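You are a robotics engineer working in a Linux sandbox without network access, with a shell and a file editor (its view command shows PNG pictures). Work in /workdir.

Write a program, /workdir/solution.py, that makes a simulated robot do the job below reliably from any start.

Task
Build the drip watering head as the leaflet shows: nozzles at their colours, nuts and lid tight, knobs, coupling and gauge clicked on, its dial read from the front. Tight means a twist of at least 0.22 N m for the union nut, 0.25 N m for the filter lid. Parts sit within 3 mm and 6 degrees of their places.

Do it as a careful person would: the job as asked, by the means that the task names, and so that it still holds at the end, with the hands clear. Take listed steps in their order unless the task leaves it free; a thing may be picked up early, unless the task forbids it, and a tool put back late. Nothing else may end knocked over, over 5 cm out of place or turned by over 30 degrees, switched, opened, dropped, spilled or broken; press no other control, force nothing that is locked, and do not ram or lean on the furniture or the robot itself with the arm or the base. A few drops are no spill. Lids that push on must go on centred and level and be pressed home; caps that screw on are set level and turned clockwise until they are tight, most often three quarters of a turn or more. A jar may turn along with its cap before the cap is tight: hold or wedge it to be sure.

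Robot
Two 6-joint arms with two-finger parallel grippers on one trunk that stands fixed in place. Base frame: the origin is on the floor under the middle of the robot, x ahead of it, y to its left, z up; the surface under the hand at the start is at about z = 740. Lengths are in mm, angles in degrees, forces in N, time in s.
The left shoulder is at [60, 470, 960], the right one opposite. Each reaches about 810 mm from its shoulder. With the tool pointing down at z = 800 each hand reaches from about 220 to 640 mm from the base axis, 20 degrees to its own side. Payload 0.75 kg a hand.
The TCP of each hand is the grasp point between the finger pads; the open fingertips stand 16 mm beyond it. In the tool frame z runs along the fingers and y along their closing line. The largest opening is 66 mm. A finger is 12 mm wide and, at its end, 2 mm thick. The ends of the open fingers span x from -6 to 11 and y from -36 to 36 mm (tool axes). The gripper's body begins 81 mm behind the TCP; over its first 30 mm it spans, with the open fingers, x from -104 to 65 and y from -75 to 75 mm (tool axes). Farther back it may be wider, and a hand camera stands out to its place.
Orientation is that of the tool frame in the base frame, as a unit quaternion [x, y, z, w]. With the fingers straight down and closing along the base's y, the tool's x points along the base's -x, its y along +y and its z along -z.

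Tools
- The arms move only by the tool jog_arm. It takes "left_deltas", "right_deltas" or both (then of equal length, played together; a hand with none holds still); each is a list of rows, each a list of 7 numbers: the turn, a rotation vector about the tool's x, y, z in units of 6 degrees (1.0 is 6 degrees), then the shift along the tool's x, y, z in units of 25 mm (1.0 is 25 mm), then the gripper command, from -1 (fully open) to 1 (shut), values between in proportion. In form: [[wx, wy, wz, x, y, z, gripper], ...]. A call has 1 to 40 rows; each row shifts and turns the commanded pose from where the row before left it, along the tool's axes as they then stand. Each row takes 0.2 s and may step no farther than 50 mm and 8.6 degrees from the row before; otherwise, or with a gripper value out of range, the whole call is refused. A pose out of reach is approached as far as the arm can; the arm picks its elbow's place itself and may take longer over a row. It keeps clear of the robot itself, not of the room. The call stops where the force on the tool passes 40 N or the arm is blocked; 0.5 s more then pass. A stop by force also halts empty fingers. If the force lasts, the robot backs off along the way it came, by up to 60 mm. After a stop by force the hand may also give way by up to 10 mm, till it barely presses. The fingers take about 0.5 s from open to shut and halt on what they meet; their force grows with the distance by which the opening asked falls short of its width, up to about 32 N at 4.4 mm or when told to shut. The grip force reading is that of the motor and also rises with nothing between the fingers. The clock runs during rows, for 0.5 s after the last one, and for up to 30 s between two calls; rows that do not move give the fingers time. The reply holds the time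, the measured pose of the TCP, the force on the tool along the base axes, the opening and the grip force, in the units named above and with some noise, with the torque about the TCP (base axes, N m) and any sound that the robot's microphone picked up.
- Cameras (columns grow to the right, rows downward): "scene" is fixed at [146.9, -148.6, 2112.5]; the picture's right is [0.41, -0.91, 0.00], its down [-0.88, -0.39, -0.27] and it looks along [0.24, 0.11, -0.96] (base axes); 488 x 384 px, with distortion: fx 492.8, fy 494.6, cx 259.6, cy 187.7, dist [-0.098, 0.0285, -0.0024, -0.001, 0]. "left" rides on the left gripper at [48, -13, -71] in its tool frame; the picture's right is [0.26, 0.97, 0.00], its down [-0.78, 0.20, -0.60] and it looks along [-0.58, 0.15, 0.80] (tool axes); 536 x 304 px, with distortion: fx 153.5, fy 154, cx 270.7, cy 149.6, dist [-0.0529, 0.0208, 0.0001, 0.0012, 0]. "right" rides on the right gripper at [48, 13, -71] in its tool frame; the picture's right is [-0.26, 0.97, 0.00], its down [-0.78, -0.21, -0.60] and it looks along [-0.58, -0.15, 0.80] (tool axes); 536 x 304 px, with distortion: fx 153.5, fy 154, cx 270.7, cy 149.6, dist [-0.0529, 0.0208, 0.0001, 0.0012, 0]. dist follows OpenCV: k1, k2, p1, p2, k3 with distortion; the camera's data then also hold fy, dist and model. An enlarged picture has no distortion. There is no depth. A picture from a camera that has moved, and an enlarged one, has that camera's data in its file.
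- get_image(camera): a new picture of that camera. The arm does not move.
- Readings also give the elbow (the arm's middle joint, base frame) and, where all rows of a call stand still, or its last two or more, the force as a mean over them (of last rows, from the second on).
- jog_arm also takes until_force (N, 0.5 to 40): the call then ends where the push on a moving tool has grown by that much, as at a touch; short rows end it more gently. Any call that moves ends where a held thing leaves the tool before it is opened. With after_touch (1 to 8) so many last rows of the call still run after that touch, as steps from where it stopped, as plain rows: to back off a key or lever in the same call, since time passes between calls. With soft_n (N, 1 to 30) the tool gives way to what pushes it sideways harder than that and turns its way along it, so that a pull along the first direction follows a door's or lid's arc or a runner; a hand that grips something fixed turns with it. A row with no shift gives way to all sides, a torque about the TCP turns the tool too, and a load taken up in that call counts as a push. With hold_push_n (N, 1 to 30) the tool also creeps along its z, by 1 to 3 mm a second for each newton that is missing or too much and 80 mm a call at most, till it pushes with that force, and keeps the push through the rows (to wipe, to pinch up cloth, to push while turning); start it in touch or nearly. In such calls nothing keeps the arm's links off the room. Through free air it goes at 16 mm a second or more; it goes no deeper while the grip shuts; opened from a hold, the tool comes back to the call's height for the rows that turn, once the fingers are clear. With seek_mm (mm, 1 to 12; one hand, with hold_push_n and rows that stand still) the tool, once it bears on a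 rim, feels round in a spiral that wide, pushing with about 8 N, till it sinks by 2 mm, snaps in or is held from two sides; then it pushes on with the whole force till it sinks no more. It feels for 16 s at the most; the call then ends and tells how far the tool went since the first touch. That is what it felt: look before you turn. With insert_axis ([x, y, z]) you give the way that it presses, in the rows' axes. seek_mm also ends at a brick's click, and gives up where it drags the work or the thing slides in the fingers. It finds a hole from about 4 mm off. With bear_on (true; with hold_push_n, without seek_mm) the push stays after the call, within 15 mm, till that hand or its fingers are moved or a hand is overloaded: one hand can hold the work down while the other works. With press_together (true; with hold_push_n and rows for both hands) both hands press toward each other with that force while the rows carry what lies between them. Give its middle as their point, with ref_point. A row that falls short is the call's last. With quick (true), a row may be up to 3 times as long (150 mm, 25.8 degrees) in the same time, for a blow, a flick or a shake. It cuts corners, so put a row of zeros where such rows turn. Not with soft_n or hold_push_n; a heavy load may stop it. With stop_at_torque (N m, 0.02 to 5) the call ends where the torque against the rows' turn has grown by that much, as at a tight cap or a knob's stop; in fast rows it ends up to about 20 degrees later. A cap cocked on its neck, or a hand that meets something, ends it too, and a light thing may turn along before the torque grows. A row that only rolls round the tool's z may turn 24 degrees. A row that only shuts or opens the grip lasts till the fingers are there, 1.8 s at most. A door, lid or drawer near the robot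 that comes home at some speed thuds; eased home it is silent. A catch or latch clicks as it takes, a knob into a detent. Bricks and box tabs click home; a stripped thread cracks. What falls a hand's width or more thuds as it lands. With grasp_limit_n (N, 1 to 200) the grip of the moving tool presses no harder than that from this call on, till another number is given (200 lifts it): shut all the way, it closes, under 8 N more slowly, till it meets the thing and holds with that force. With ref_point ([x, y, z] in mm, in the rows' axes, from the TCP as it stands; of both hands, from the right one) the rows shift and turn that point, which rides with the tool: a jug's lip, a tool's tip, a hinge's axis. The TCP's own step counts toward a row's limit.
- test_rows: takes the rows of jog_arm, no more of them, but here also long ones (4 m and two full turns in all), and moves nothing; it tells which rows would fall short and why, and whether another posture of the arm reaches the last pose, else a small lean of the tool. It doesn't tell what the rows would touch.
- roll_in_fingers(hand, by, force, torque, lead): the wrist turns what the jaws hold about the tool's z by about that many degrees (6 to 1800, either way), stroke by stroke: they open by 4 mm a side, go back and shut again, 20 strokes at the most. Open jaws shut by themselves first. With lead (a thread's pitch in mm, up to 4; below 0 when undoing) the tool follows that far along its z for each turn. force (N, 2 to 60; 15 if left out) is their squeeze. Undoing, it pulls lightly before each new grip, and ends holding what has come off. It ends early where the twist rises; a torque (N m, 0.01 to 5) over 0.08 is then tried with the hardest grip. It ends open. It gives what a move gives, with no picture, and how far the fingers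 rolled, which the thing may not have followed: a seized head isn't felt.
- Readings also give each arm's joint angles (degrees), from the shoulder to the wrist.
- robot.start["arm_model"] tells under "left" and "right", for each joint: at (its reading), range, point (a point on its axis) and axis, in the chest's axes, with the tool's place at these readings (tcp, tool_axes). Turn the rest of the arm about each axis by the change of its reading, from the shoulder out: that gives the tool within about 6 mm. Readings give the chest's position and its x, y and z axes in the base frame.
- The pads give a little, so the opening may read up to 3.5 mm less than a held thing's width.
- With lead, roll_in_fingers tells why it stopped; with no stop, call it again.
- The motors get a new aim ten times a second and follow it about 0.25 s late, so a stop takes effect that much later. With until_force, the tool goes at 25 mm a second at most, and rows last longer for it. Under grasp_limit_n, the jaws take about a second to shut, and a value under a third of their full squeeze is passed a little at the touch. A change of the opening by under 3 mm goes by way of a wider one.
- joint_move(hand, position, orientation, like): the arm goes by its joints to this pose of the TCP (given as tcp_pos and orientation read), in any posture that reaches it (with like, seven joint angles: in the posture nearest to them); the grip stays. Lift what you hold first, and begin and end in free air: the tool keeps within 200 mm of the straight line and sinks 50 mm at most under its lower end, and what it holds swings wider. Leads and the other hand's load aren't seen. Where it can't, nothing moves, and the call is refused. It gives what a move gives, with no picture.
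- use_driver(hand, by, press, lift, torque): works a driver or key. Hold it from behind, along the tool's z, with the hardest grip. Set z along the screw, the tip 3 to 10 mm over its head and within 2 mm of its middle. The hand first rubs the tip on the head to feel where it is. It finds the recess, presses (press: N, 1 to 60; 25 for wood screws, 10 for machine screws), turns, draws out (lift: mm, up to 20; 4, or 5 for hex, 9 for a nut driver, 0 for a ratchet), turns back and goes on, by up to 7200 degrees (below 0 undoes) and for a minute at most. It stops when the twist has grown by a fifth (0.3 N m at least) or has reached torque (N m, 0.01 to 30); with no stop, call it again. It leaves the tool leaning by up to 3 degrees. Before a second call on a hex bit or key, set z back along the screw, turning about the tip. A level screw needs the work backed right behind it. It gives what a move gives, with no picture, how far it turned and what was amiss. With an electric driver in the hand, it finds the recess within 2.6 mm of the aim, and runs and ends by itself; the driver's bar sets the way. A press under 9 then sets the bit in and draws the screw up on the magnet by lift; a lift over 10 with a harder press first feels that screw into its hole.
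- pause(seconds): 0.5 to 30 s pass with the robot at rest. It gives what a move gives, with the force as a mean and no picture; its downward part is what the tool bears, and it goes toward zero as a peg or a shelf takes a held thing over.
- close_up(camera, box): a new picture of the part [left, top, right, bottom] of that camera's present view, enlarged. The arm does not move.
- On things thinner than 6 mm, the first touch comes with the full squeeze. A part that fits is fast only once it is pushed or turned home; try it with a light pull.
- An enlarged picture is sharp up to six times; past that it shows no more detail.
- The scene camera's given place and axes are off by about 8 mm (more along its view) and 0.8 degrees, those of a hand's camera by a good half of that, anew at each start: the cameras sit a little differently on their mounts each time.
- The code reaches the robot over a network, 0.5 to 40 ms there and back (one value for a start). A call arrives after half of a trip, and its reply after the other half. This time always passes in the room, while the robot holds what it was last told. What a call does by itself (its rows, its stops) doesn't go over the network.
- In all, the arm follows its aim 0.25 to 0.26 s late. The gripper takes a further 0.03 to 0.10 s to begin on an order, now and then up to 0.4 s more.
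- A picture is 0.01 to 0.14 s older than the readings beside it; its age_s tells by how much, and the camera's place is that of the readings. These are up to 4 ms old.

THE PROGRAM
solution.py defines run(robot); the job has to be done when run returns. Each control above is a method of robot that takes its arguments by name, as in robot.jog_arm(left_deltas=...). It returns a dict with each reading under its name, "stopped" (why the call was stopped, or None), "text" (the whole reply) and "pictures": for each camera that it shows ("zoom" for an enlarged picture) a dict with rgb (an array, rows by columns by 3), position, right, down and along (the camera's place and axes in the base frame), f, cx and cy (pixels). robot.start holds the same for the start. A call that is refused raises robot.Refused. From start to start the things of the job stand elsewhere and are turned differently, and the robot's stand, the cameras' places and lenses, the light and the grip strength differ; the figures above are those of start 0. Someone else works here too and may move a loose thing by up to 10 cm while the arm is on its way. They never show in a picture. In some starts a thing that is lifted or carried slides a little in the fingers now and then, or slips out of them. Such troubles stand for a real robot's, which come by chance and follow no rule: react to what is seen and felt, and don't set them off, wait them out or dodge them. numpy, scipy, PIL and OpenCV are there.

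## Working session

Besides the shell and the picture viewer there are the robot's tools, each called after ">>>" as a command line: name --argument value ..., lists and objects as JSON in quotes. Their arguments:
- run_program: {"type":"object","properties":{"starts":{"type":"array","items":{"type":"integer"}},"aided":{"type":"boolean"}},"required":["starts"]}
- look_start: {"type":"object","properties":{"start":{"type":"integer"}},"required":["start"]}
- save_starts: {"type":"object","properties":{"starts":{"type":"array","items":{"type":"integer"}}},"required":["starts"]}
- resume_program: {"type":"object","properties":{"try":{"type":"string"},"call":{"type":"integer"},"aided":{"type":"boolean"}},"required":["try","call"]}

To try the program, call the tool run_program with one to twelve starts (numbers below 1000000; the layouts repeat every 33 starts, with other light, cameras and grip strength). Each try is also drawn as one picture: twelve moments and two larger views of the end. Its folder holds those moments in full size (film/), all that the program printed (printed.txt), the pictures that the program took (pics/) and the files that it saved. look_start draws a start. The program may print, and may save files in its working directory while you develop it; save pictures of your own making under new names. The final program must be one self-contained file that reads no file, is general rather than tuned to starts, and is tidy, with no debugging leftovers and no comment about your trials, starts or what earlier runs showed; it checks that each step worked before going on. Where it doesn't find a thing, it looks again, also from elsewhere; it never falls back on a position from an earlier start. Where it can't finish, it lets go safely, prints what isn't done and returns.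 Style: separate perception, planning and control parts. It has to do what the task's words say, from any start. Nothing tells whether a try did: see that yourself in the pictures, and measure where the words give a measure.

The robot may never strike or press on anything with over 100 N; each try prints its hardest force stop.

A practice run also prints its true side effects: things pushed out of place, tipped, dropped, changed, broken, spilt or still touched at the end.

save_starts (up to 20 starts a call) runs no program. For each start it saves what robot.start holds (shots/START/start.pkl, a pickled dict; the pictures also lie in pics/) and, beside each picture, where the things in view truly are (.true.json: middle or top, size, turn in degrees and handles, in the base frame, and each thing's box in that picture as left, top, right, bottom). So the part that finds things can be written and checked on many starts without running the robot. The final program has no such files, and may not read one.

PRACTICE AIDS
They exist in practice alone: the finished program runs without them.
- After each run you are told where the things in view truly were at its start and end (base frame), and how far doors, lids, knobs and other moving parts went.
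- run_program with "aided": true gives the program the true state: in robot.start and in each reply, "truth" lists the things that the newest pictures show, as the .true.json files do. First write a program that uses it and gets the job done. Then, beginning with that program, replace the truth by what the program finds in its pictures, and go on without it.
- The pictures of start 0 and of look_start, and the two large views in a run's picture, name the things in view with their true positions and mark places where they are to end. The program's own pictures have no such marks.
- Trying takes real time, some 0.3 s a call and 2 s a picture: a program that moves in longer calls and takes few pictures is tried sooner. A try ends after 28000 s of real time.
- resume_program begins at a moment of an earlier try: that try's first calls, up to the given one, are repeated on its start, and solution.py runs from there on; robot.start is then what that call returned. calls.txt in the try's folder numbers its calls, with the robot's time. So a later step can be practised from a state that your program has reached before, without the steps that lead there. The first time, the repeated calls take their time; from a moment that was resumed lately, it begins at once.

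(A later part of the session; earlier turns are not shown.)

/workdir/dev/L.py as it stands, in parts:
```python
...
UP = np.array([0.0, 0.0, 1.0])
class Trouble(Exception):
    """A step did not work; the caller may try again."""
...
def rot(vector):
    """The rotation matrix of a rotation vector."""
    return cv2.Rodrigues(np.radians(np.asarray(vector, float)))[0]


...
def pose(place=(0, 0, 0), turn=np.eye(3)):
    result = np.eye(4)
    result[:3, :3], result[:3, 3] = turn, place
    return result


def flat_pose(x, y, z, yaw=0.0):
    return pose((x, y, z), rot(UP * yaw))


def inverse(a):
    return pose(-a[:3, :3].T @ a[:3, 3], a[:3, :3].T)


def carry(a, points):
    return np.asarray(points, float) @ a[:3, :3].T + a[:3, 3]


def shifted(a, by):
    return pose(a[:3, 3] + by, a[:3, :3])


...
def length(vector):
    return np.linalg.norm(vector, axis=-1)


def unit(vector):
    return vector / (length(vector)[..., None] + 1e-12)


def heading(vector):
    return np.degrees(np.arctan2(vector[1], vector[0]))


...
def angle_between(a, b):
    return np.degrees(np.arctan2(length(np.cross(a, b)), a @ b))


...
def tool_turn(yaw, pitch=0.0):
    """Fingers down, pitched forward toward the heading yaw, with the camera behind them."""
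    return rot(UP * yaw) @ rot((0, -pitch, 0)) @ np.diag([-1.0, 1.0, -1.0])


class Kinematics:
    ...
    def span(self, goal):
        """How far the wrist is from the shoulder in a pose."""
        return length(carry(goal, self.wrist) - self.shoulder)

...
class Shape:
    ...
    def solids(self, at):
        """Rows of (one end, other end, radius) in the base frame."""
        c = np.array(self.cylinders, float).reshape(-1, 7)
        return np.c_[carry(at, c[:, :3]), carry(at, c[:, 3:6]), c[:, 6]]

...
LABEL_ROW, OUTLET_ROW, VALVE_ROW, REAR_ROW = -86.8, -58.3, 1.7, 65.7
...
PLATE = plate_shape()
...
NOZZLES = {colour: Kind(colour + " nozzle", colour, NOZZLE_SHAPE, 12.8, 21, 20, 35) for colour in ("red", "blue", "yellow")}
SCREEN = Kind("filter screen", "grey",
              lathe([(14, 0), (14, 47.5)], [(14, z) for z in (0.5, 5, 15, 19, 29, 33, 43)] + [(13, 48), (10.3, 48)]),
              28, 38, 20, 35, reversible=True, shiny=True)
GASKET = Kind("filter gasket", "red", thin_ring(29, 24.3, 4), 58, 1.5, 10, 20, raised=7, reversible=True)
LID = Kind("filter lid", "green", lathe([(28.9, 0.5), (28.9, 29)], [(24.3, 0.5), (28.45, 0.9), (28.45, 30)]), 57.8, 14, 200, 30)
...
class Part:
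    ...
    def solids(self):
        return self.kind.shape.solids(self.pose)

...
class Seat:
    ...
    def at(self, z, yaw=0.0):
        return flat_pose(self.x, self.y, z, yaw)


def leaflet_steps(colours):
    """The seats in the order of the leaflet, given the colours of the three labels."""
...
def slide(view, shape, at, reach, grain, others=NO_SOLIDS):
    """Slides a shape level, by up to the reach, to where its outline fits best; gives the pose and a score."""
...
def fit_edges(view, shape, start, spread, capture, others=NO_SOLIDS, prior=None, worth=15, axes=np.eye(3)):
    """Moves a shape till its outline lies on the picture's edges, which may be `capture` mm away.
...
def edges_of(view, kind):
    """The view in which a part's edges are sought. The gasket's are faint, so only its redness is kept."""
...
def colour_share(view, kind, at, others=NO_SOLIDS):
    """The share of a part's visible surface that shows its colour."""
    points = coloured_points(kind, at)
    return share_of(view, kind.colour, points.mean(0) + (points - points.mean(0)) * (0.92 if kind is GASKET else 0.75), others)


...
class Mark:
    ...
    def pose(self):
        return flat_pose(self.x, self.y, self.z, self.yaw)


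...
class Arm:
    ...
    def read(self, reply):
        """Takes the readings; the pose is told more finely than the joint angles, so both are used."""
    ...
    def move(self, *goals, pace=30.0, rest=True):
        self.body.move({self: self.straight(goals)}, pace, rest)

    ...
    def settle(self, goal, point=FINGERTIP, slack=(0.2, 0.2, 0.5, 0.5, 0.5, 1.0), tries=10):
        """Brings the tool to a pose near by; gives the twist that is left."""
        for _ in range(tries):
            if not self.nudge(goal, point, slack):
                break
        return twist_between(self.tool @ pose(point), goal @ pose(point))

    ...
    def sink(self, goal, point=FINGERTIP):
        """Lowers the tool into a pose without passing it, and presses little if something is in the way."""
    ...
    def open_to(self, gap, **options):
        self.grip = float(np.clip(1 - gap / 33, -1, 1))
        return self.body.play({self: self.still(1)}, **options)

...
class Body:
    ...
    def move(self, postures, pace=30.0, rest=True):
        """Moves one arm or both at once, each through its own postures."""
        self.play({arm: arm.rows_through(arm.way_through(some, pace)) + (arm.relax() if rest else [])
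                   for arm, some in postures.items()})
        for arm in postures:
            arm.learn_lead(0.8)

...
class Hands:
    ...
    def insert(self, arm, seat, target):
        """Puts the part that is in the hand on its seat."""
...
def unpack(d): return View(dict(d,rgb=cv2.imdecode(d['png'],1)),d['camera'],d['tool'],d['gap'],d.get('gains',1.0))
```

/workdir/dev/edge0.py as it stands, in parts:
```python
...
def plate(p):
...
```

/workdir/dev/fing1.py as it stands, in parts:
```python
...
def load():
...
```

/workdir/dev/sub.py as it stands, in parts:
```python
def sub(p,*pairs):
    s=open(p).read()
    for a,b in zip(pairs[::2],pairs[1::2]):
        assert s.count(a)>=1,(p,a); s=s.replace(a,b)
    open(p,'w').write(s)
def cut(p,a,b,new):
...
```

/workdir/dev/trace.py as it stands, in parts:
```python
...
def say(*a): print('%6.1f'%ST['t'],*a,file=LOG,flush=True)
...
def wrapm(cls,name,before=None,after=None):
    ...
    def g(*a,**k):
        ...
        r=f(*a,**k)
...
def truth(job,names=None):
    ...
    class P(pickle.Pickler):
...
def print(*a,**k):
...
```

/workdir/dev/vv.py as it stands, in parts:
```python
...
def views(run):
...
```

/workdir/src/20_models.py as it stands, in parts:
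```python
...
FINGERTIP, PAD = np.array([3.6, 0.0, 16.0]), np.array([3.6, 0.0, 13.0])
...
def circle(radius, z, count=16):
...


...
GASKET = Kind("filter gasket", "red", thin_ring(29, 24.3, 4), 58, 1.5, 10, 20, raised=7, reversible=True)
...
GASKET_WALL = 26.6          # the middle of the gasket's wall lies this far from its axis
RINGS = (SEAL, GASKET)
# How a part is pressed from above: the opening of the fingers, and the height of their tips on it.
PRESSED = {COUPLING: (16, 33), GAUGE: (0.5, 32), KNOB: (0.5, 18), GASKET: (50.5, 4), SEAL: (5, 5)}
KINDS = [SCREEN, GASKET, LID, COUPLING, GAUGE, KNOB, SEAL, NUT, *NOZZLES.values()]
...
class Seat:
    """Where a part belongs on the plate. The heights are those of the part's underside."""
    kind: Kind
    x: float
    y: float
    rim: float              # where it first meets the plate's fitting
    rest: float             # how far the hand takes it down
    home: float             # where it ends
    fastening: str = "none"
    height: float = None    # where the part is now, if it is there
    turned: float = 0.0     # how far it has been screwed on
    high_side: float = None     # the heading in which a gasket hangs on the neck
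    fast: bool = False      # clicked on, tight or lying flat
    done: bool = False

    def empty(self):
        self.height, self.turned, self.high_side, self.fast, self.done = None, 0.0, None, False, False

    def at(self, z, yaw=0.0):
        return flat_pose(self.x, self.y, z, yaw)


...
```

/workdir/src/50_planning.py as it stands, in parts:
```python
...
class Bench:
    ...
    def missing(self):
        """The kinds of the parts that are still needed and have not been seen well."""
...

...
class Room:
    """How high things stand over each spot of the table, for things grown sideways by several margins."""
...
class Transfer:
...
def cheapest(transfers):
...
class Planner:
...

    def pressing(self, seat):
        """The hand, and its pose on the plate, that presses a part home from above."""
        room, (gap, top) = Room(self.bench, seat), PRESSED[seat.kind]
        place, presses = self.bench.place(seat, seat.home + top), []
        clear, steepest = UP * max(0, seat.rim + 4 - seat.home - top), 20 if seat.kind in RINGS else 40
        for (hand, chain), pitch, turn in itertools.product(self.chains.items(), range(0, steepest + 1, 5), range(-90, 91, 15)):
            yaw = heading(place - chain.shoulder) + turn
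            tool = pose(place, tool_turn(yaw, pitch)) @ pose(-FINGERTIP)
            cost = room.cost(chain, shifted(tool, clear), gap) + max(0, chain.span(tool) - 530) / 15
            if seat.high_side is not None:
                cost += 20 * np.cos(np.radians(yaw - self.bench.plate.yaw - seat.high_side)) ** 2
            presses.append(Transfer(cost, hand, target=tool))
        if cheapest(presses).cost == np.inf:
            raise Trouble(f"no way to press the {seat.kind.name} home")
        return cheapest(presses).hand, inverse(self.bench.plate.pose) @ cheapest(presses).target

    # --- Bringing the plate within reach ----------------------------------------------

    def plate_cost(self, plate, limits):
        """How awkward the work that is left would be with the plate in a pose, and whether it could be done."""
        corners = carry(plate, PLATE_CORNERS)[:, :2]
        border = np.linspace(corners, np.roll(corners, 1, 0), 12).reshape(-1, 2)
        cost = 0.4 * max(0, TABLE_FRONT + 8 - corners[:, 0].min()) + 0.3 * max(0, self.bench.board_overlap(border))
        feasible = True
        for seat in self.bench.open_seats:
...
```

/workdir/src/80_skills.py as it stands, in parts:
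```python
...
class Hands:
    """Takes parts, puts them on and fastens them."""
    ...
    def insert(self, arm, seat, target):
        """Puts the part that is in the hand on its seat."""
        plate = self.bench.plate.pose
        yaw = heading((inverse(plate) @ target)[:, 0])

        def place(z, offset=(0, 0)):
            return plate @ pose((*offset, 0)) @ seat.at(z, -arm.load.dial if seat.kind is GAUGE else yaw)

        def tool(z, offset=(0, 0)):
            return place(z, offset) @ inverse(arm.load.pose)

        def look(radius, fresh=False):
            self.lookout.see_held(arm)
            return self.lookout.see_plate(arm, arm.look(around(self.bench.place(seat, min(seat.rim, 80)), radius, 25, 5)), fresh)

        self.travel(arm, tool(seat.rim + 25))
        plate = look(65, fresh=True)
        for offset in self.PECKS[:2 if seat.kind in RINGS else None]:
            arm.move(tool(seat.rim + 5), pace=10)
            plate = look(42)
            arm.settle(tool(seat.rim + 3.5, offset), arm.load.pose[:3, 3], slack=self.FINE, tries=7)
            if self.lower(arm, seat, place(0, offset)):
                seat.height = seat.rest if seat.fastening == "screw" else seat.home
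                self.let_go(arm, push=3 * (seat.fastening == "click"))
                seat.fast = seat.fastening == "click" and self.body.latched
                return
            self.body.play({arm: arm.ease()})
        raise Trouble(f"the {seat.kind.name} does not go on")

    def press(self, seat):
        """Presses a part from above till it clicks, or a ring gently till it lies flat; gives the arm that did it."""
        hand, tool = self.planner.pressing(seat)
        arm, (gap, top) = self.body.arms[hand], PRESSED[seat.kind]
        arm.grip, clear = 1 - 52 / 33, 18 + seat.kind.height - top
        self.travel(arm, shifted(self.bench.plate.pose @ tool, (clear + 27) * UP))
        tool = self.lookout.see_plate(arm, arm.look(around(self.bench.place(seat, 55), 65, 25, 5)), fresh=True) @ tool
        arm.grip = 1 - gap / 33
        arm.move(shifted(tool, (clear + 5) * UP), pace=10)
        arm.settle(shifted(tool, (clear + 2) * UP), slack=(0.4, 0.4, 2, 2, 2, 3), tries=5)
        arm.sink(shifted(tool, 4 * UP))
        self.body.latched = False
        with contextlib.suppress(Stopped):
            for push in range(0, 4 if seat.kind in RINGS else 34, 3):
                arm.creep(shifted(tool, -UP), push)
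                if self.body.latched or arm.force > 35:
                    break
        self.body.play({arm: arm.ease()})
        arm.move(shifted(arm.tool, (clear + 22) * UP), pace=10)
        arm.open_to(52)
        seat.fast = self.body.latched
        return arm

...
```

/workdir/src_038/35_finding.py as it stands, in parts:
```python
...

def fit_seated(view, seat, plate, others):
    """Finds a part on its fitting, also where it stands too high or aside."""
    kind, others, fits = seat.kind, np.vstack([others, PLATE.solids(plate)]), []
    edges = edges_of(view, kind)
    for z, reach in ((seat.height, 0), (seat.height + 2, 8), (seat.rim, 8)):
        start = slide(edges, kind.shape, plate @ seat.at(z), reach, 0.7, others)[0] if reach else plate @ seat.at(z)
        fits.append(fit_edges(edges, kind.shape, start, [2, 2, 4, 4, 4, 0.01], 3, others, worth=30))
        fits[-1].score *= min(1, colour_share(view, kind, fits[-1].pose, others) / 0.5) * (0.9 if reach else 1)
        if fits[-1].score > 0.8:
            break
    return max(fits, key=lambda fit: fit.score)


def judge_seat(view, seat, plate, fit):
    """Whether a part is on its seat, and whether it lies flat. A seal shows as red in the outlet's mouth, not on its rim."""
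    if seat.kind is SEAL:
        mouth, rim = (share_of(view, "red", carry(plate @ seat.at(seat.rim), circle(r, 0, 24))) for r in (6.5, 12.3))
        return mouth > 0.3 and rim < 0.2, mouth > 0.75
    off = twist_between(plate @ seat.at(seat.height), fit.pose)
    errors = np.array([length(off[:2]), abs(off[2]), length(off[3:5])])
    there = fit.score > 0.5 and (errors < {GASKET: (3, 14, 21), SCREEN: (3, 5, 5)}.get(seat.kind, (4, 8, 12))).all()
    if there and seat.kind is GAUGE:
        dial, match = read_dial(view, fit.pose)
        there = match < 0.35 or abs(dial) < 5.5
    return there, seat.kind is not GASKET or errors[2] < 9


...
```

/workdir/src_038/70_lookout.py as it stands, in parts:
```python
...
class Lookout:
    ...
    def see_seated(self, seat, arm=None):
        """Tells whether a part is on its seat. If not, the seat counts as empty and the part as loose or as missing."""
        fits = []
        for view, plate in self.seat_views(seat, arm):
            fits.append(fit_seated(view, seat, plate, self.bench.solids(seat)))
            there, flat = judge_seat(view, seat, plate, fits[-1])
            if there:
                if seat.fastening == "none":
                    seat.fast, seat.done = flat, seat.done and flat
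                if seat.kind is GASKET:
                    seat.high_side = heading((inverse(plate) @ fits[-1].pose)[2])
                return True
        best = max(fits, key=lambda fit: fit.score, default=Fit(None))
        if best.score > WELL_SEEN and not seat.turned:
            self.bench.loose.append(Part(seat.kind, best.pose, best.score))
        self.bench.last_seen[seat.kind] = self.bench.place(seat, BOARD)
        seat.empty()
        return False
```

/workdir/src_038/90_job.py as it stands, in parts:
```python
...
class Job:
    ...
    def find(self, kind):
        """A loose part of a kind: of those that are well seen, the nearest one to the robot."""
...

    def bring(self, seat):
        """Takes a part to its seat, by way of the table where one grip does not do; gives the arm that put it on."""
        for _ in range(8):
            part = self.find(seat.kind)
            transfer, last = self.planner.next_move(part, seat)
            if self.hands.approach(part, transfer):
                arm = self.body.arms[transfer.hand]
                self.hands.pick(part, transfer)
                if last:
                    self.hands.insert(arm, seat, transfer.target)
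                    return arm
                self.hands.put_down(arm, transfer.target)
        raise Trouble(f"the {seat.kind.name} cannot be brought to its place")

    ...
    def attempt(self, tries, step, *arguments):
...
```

```bash
cd /workdir && export OMP_NUM_THREADS=1 OPENBLAS_NUM_THREADS=1 && cat > dev/g9.py <<'EOF'
import sys; sys.path.insert(0,'dev')
from vv import *
import glob
def refit(view,seat,plate,others):
    kind,others,fits=seat.kind,np.vstack([others,PLATE.solids(plate)]),[]
    edges=edges_of(view,kind)
    starts=[plate@seat.at(seat.home)]+[plate@seat.at(seat.home+10.5,a)@pose(turn=rot((0,-19,0))) for a in range(0,360,45)]
    for s in starts:
        f=fit_edges(edges,kind.shape,s,[2,2,3,5,5,0.01],2.5,others,worth=30)
        f.score*=min(1,colour_share(view,kind,f.pose,others)/0.5); fits.append(f)
    return fits
rows=[]
for f in sorted(glob.glob('runs/03[2-9]*/views.pkl')):
    run=f[5:-10]
    V=pickle.load(open(f,'rb'))
    for n,d in enumerate(V,1):
        if d.get('kind')=='filter gasket' and d['tag'].startswith('seated'):
            v=unpack(d); P=d['plate']; seat=leaflet_steps(list(NOZZLES))[1]; seat.height=seat.home
            scr=Part(SCREEN,P@flat_pose(0,REAR_ROW,42))
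            fits=refit(v,seat,P,scr.solids)
            def ds(X):
                X=inverse(P)@X; return 'z%4.1f t%2.0f h%4.0f o%.1f'%(X[2,3]-61.4,angle_between(X[:3,2],UP),heading(X[2]) if 0 else heading(-X[:3,2]),length(X[:2,3]-(0,REAR_ROW)))
            b=max(fits,key=lambda f:f.evidence); c=max(fits,key=lambda f:f.score)
            print(run,n,'old',d['tag'][7:],ds(d['things'][0][0]),'| flat %.2f %d'%(fits[0].score,fits[0].points),'| ev %.2f %3d'%(b.score,b.points),ds(b.pose),'| sc %.2f'%c.score,ds(c.pose),flush=True)
            rows.append((run,n,d))
    del V
pickle.dump(rows,open('dev/gasket_views.pkl','wb'))
EOF
time python3 dev/g9.py
```

```text
032_start101 57 old 0.90 z 0.8 t 1 h   6 o0.3 | flat 0.00 0 | ev 0.99  81 z 0.9 t 1 h -30 o0.3 | sc 0.99 z 0.9 t 1 h -30 o0.3
032_start107 71 old 0.90 z 1.1 t 1 h -74 o1.1 | flat 0.00 0 | ev 1.00  80 z 1.2 t 3 h -35 o1.2 | sc 1.00 z 1.2 t 3 h -35 o1.2
032_start122 74 old 0.90 z 1.0 t 0 h  27 o0.6 | flat 1.00 65 | ev 1.00  66 z 1.2 t 0 h-112 o0.6 | sc 1.00 z 1.1 t 0 h  -8 o0.6
032_start135 92 old 0.95 z 0.6 t 1 h-118 o1.5 | flat 0.96 78 | ev 0.96  78 z 0.8 t 2 h -99 o1.5 | sc 0.96 z 0.8 t 2 h -99 o1.5
032_start139 58 old 0.77 z11.4 t18 h 132 o0.8 | flat 0.82 66 | ev 0.85 129 z12.1 t19 h 130 o1.1 | sc 0.85 z12.1 t19 h 130 o1.1
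032_start139 61 old 0.85 z 8.0 t18 h 128 o0.7 | flat 0.85 61 | ev 0.96 112 z10.0 t20 h 133 o0.6 | sc 0.96 z10.0 t20 h 133 o0.6
032_start139 64 old 0.83 z 8.8 t19 h 129 o0.6 | flat 0.84 58 | ev 0.97 105 z10.0 t20 h 132 o0.6 | sc 0.97 z10.0 t20 h 132 o0.6
032_start146 63 old 0.90 z10.4 t15 h -66 o0.3 | flat 1.00 70 | ev 0.99  90 z10.7 t15 h -62 o0.3 | sc 1.00 z10.5 t16 h -66 o0.3
032_start146 66 old 0.90 z 0.6 t 2 h   2 o1.1 | flat 0.00 0 | ev 1.00  94 z 0.8 t 3 h  12 o1.3 | sc 1.00 z 0.8 t 3 h  12 o1.3
032_start151 60 old 0.87 z 0.4 t 3 h-158 o1.0 | flat 0.98 83 | ev 0.98  87 z 0.8 t 4 h-161 o1.1 | sc 0.99 z 0.6 t 4 h-157 o1.1
032_start157 117 old 0.90 z-1.3 t 3 h 145 o0.5 | flat 0.00 0 | ev 1.00  63 z-1.3 t 4 h 115 o0.5 | sc 1.00 z-1.2 t 3 h 131 o0.5
032_start162 62 old 0.99 z 0.5 t 0 h-163 o0.5 | flat 0.99 83 | ev 1.00  82 z 0.7 t 1 h-105 o0.5 | sc 1.00 z 0.7 t 1 h-105 o0.5
032_start166 61 old 0.89 z 1.6 t 1 h  11 o1.1 | flat 0.93 91 | ev 0.96  91 z 2.0 t 1 h  -0 o1.2 | sc 0.96 z 2.0 t 1 h  -0 o1.2
034_start220 67 old 0.86 z 9.2 t13 h-130 o0.2 | flat 0.92 91 | ev 0.97  93 z 9.6 t14 h-133 o0.1 | sc 1.00 z10.5 t18 h-158 o0.3
034_start220 70 old 0.90 z 9.7 t19 h-135 o0.2 | flat 0.99 107 | ev 1.00 110 z 9.9 t19 h-135 o0.3 | sc 1.00 z 9.9 t19 h-135 o0.3
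034_start220 73 old 0.90 z 9.3 t17 h-120 o0.6 | flat 0.85 68 | ev 1.00 107 z 9.5 t18 h-120 o0.7 | sc 1.00 z 9.5 t17 h-120 o0.7
034_start221 82 old 0.84 z 0.6 t 1 h-135 o0.6 | flat 0.97 76 | ev 1.00  76 z 0.8 t 1 h -84 o0.7 | sc 1.00 z 0.8 t 1 h -84 o0.7
034_start222 64 old 0.88 z 0.6 t 1 h -27 o0.7 | flat 0.99 82 | ev 0.99  82 z 0.6 t 2 h -41 o0.8 | sc 0.99 z 0.6 t 2 h -41 o0.8
034_start222 73 old 0.85 z 0.2 t 5 h  16 o0.2 | flat 0.00 0 | ev 0.98  81 z 1.1 t 2 h -84 o0.4 | sc 1.00 z-0.2 t 9 h 154 o0.5
034_start223 56 old 0.90 z-0.5 t 4 h-113 o1.0 | flat 1.00 31 | ev 1.00  40 z-0.2 t 4 h-128 o0.9 | sc 1.00 z-0.2 t 4 h-127 o1.0
034_start224 57 old 0.90 z 8.5 t20 h-154 o0.7 | flat 0.75 61 | ev 0.90 105 z10.0 t18 h-152 o0.9 | sc 0.90 z10.0 t18 h-152 o0.9
034_start224 60 old 0.90 z 0.4 t 1 h-129 o0.6 | flat 0.00 0 | ev 1.00  75 z 0.5 t 2 h -76 o0.6 | sc 1.00 z 0.4 t 2 h -61 o0.7
034_start225 333 old 0.90 z 0.5 t 1 h 166 o0.2 | flat 1.00 56 | ev 1.00  71 z 0.8 t 1 h-112 o0.1 | sc 1.00 z 0.6 t 1 h 170 o0.2
034_start226 75 old 0.99 z 0.2 t 1 h -83 o1.3 | flat 0.99 90 | ev 0.99  90 z 0.4 t 1 h -81 o1.3 | sc 0.99 z 0.4 t 1 h -81 o1.3
034_start227 157 old 0.96 z 2.0 t 1 h 104 o0.3 | flat 0.97 71 | ev 1.00  70 z 2.4 t 1 h 113 o0.2 | sc 1.00 z 2.4 t 1 h 119 o0.2
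034_start227 164 old 0.97 z 1.2 t 1 h  19 o1.4 | flat 0.99 91 | ev 0.99  91 z 1.4 t 1 h  19 o1.5 | sc 1.00 z 1.0 t26 h  37 o2.0
034_start227 200 old 0.85 z 1.7 t 3 h  21 o1.6 | flat 0.97 91 | ev 0.97  91 z 2.2 t 2 h  -1 o1.6 | sc 0.97 z 2.2 t 2 h  -1 o1.6
034_start228 70 old 0.84 z11.0 t19 h-132 o0.2 | flat 0.73 89 | ev 0.91 148 z11.1 t19 h-133 o0.3 | sc 0.91 z11.1 t19 h-133 o0.3
034_start228 73 old 0.90 z 0.9 t 2 h 152 o0.4 | flat 1.00 62 | ev 1.00  64 z 1.1 t 2 h 148 o0.4 | sc 1.00 z 1.1 t 2 h 150 o0.3
034_start229 171 old 0.98 z 2.0 t 1 h -84 o0.5 | flat 0.97 89 | ev 0.97  89 z 2.1 t 1 h -86 o0.5 | sc 0.97 z 2.1 t 1 h -86 o0.5
037_start231 60 old 0.97 z 1.0 t 1 h -92 o1.5 | flat 0.97 79 | ev 0.97  79 z 0.9 t 2 h -91 o1.5 | sc 0.97 z 0.9 t 2 h -91 o1.5
037_start237 67 old 0.88 z 0.9 t 1 h-174 o0.1 | flat 0.98 58 | ev 1.00  88 z 1.0 t 1 h -59 o0.1 | sc 1.00 z 0.9 t 1 h 150 o0.1
037_start239 118 old 0.90 z 0.5 t 0 h -67 o0.3 | flat 0.00 0 | ev 1.00  80 z 0.3 t 0 h -66 o0.3 | sc 1.00 z 0.3 t 0 h -66 o0.3
037_start246 61 old 0.85 z10.2 t18 h -26 o0.2 | flat 0.98 103 | ev 0.98 103 z10.4 t18 h -25 o0.2 | sc 0.98 z10.4 t18 h -25 o0.2
037_start246 64 old 0.86 z11.9 t24 h -14 o1.8 | flat 0.77 90 | ev 0.95 147 z11.9 t24 h -14 o1.8 | sc 0.95 z11.9 t24 h -14 o1.8
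037_start246 66 old 0.88 z11.4 t 7 h-135 o0.4 | flat 0.66 93 | ev 0.97 117 z11.4 t 7 h-139 o0.5 | sc 0.97 z11.4 t 7 h-139 o0.5
037_start249 68 old 0.91 z 0.4 t 1 h-111 o0.9 | flat 0.87 119 | ev 0.90 119 z 0.4 t 1 h-110 o0.9 | sc 1.00 z 8.5 t12 h -41 o2.2
037_start250 87 old 0.90 z-0.4 t 3 h  48 o0.2 | flat 0.00 0 | ev 1.00  31 z-0.4 t 4 h  31 o0.5 | sc 1.00 z-0.5 t 6 h  37 o0.5
037_start251 57 old 0.93 z10.4 t20 h -44 o0.5 | flat 0.88 95 | ev 0.88  95 z10.3 t20 h -44 o0.6 | sc 0.88 z10.3 t20 h -44 o0.6
037_start251 60 old 0.97 z 9.5 t19 h -41 o0.1 | flat 1.00 92 | ev 0.97 104 z 9.5 t19 h -40 o0.1 | sc 1.00 z 9.4 t19 h -40 o0.0
037_start251 63 old 0.90 z 0.5 t 1 h -89 o1.2 | flat 1.00 83 | ev 1.00  83 z 0.5 t 2 h -91 o1.2 | sc 1.00 z 0.5 t 2 h -91 o1.2
037_start252 67 old 0.90 z 1.1 t 2 h -29 o0.7 | flat 1.00 87 | ev 1.00  87 z 1.0 t 2 h -32 o0.7 | sc 1.00 z 1.0 t 2 h -32 o0.7
037_start258 62 old 0.98 z 9.7 t12 h-105 o0.8 | flat 0.97 76 | ev 0.98  84 z 9.6 t12 h-104 o0.8 | sc 0.98 z 9.6 t12 h-104 o0.8
037_start258 65 old 0.90 z 0.3 t 1 h-157 o0.4 | flat 0.00 0 | ev 0.99  84 z 0.2 t 1 h 177 o0.4 | sc 0.99 z 0.2 t 1 h 177 o0.4
037_start263 56 old 0.99 z 0.8 t 3 h -92 o1.3 | flat 0.99 83 | ev 0.99  84 z 0.9 t 3 h -95 o1.3 | sc 0.99 z 0.9 t 3 h -95 o1.3
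038_start265 57 old 0.90 z 0.4 t 1 h  53 o0.4 | flat 0.00 0 | ev 1.00  58 z 0.2 t 0 h  68 o0.5 | sc 1.00 z 0.2 t 0 h  68 o0.5
038_start266 82 old 1.00 z10.3 t16 h -32 o0.3 | flat 1.00 91 | ev 1.00  91 z10.3 t16 h -32 o0.3 | sc 1.00 z10.3 t16 h -32 o0.3
038_start266 85 old 0.85 z 9.9 t16 h -51 o0.5 | flat 0.82 80 | ev 0.99 107 z10.5 t16 h -46 o0.4 | sc 0.99 z10.5 t16 h -46 o0.4
038_start266 88 old 0.89 z 0.9 t 2 h  -3 o0.7 | flat 0.00 0 | ev 0.98  87 z 0.9 t 1 h   1 o0.7 | sc 0.98 z 0.9 t 1 h   1 o0.7
038_start267 62 old 0.99 z 0.8 t 1 h-105 o1.4 | flat 0.99 75 | ev 0.99  75 z 0.7 t 2 h-104 o1.4 | sc 0.99 z 0.7 t 2 h-104 o1.4
038_start268 57 old 0.90 z26.9 t29 h  48 o1.8 | flat 0.62 58 | ev 0.99 132 z26.8 t29 h  48 o1.8 | sc 0.99 z26.8 t29 h  48 o1.8
038_start268 59 old 1.00 z 1.0 t 1 h  72 o0.9 | flat 1.00 92 | ev 1.00  92 z 0.9 t 1 h  90 o0.9 | sc 1.00 z 0.9 t 1 h  90 o0.9
038_start269 62 old 0.81 z 0.1 t17 h 164 o5.8 | flat 0.81 69 | ev 0.92 142 z13.0 t25 h 175 o3.5 | sc 0.92 z13.0 t25 h 175 o3.5
038_start269 64 old 0.88 z 6.4 t22 h 171 o4.7 | flat 0.80 131 | ev 0.96 152 z12.3 t25 h 174 o3.8 | sc 0.96 z12.3 t25 h 174 o3.8
038_start269 66 old 0.89 z12.0 t24 h 174 o3.6 | flat 0.89 110 | ev 0.89 110 z12.0 t24 h 174 o3.6 | sc 0.89 z12.0 t24 h 174 o3.6
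038_start271 67 old 0.87 z 1.0 t 1 h -65 o1.0 | flat 0.98 88 | ev 0.99  89 z 1.1 t 2 h -47 o1.1 | sc 0.99 z 1.1 t 2 h -47 o1.1
038_start273 62 old 0.89 z 1.1 t 2 h  62 o0.6 | flat 0.00 0 | ev 1.00  74 z 1.0 t 2 h  18 o0.6 | sc 1.00 z 1.0 t 2 h  18 o0.6
038_start274 64 old 0.99 z 1.2 t 1 h 157 o0.6 | flat 0.99 79 | ev 0.99  79 z 1.2 t 1 h 175 o0.6 | sc 0.99 z 1.2 t 1 h 175 o0.6
038_start275 54 old 0.99 z 0.8 t 1 h  28 o0.4 | flat 0.99 74 | ev 0.99  76 z 0.8 t 1 h  -9 o0.4 | sc 1.00 z 0.9 t 2 h  37 o0.4
038_start280 72 old 0.89 z 0.6 t 1 h-108 o0.8 | flat 0.00 0 | ev 1.00  88 z 0.5 t 0 h-106 o0.6 | sc 1.00 z 0.5 t 0 h-106 o0.6
038_start281 93 old 1.00 z 0.1 t 4 h -40 o1.3 | flat 1.00 37 | ev 1.00  37 z 0.2 t 5 h -40 o1.3 | sc 1.00 z 0.2 t 5 h -40 o1.3
038_start283 52 old 0.88 z 0.9 t 1 h-140 o0.6 | flat 0.00 0 | ev 0.99  84 z 0.9 t 1 h-161 o0.6 | sc 0.99 z 0.9 t 1 h-161 o0.6
038_start283 60 old 0.90 z 0.3 t 1 h  14 o0.6 | flat 0.99 82 | ev 0.99  82 z 0.1 t 1 h   7 o0.6 | sc 1.00 z 0.0 t 8 h  62 o0.5
real	0m9.114s
user	0m8.578s
sys	0m0.433s
```

```bash
cd /workdir && cp -r src src_040 && cat dev/sub.py && python3 - <<'EOF'
exec(open('dev/sub.py').read())
cut('src/35_finding.py','def fit_seated(','def judge_seat(','''def fit_seated(view, seat, plate, others):
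    """Finds a part on its fitting, also where it stands too high or aside, or hangs askew as the gasket may."""
    kind, edges, others = seat.kind, edges_of(view, seat.kind), np.vstack([others, PLATE.solids(plate)])

    def fit_from(start, credit=1.0):
        fit = fit_edges(edges, kind.shape, start, [2, 2, 4, 4, 4, 0.01], 3, others, worth=30)
        fit.score *= credit * min(1, colour_share(view, kind, fit.pose, others) / 0.5)
        return fit

    fits = [fit_from(plate @ seat.at(seat.height))]
    for z in (seat.height + 2, seat.rim):
        if fits[-1].score <= 0.8:
            fits.append(fit_from(slide(edges, kind.shape, plate @ seat.at(z), 8, 0.7, others)[0], 0.9))
    if kind is not GASKET:
        return max(fits, key=lambda fit: fit.score)
    fits += [fit_from(plate @ seat.at(seat.home + 10.5, yaw) @ pose(turn=rot((0, 19, 0)))) for yaw in range(0, 360, 45)]
    return max(fits, key=lambda fit: fit.evidence)


''')
sub('src/35_finding.py','{GASKET: (3, 14, 21), SCREEN','{GASKET: (6, 16, 30), SCREEN',
 'return there, seat.kind is not GASKET or errors[2] < 9','return there, seat.kind is not GASKET or (errors[1:] < (5, 10)).all()')
sub('src/20_models.py','''    high_side: float = None     # the heading in which a gasket hangs on the neck
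''','''    high_side: np.ndarray = None    # the highest spot of a gasket that hangs on the neck, from the neck's axis
''','''    def empty(self):
''','''    def occupy(self):
        self.height = self.rest if self.fastening == "screw" else self.home

    def empty(self):
''','GASKET: (50.5, 4)','GASKET: (66, 4)')
sub('src/70_lookout.py','''                    seat.high_side = heading((inverse(plate) @ fits[-1].pose)[2])
''','''                    wall = carry(inverse(plate @ seat.at(0)) @ fits[-1].pose, circle(GASKET_WALL, GASKET.height, 72))
                    seat.high_side = wall[wall[:, 2].argmax()] * (1, 1, 0)
''')
cut('src/50_planning.py','    def pressing(','    # --- Bringing the plate','''    def pressing(self, seat):
        """The hand, and its pose on the plate, that presses a part home from above. One finger does for the gasket."""
        room, (gap, top), plate = Room(self.bench, seat), PRESSED[seat.kind], self.bench.plate.pose
        place, presses = self.bench.place(seat, seat.home + top), []
        clear, steepest = UP * max(0, seat.rim + 4 - seat.home - top), 20 if seat.kind in RINGS else 40
        for (hand, chain), pitch, turn in itertools.product(self.chains.items(), range(0, steepest + 1, 5), range(-90, 91, 15)):
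            tool, askew = pose(place, tool_turn(heading(place - chain.shoulder) + turn, pitch)) @ pose(-FINGERTIP), 0
            if seat.kind is GASKET:
                along = tool[:3, 1] @ plate[:3, :3] @ unit(seat.high_side)
                tool, askew = tool @ pose((0, np.sign(along) * (GASKET_WALL - gap / 2 - 1), 0)), 1 - along ** 2
            cost = room.cost(chain, shifted(tool, clear), gap) + max(0, chain.span(tool) - 530) / 15 + 20 * askew
            presses.append(Transfer(cost, hand, target=tool))
        if cheapest(presses).cost == np.inf:
            raise Trouble(f"no way to press the {seat.kind.name} home")
        return cheapest(presses).hand, inverse(plate) @ cheapest(presses).target

''')
sub('src/80_skills.py','''                seat.height = seat.rest if seat.fastening == "screw" else seat.home
''','''                seat.occupy()
''','''        arm.grip, clear = 1 - 52 / 33, 18 + seat.kind.height - top
''','''        arm.grip, clear = 1 - 52 / 33, 24 + seat.kind.height - top
''','''        arm.grip = 1 - gap / 33
        arm.move(shifted(tool, (clear + 5) * UP), pace=10)
        arm.settle(shifted(tool, (clear + 2) * UP), slack=(0.4, 0.4, 2, 2, 2, 3), tries=5)
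''','''        inset = max(GASKET_WALL - length(seat.high_side), 2) if seat.kind is GASKET else 0
        arm.grip = 1 - (gap - 2 * inset) / 33
        arm.move(shifted(tool, (clear + 5) * UP), pace=10)
        arm.settle(shifted(tool, (clear + 2) * UP), slack=(0.4, 0.4, 2, 2, 2, 3), tries=5)
        if inset:       # the gasket's high side is first pressed level on the rim, and drawn out over it
            arm.sink(shifted(tool, (seat.rim - seat.home - 0.5) * UP))
            arm.open_to(gap)
''')
sub('src/90_job.py','''            seat.height = seat.rest if seat.fastening == "screw" else seat.home
''','''            seat.occupy()
''','''    def bring(self, seat):''','''    def dropped_into(self, seat):
        """Tells whether a part that went missing at its seat is in its place after all."""
        lost = self.bench.last_seen.get(seat.kind)
        if lost is None or seat.kind not in self.bench.missing() or length((lost - self.bench.place(seat))[:2]) > 20:
            return False
        seat.occupy()
        return self.lookout.see_seated(seat)

    def bring(self, seat):''','''        for _ in range(8):
            part = self.find(seat.kind)
''','''        for _ in range(8):
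            if self.dropped_into(seat):
                return None
            part = self.find(seat.kind)
''')
EOF
cat > dev/ex27.py <<'EOF'

def run(robot):
    try:
        job=Job(robot); job.attempt(3,job.get_ready); job.attempt(3,job.fill,job.bench.seats[0]); seat=job.bench.seats[1]; normal=Hands.PECKS
        job.vain_searches[GASKET]=5
        rng=np.random.default_rng(int(robot.start['left_tcp_pos'][0]*10))
        a,r=rng.uniform(0,6.28),rng.uniform(2,4.5); Hands.PECKS=[(r*np.cos(a),r*np.sin(a))]*2; say('OFFSET',r)
        wrapm(Hands,'press',before=lambda *a:say('TRUTH before',truth(job,['filter gasket'])),after=lambda *a:say('TRUTH after',truth(job,['filter gasket'])))
        for n in range(4):
            job.attempt(1,job.fill,seat)
            if seat.done: break
        say('RESULT',n,seat.done,seat.fast,truth(job,['filter gasket','filter screen']))
        job.attempt(1,job.finish)
    except BaseException: say(traceback.format_exc()); raise
    finally: pickle.dump(VIEWS,open('views.pkl','wb'))
EOF
./build.sh dev dev/ex27.py
```

```text
def sub(p,*pairs):
    s=open(p).read()
    for a,b in zip(pairs[::2],pairs[1::2]):
        assert s.count(a)>=1,(p,a); s=s.replace(a,b)
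    open(p,'w').write(s)
def cut(p,a,b,new):
    s=open(p).read(); i=s.index(a); j=s.index(b,i) if b else len(s); open(p,'w').write(s[:i]+new+s[j:])
2661 solution.py
```

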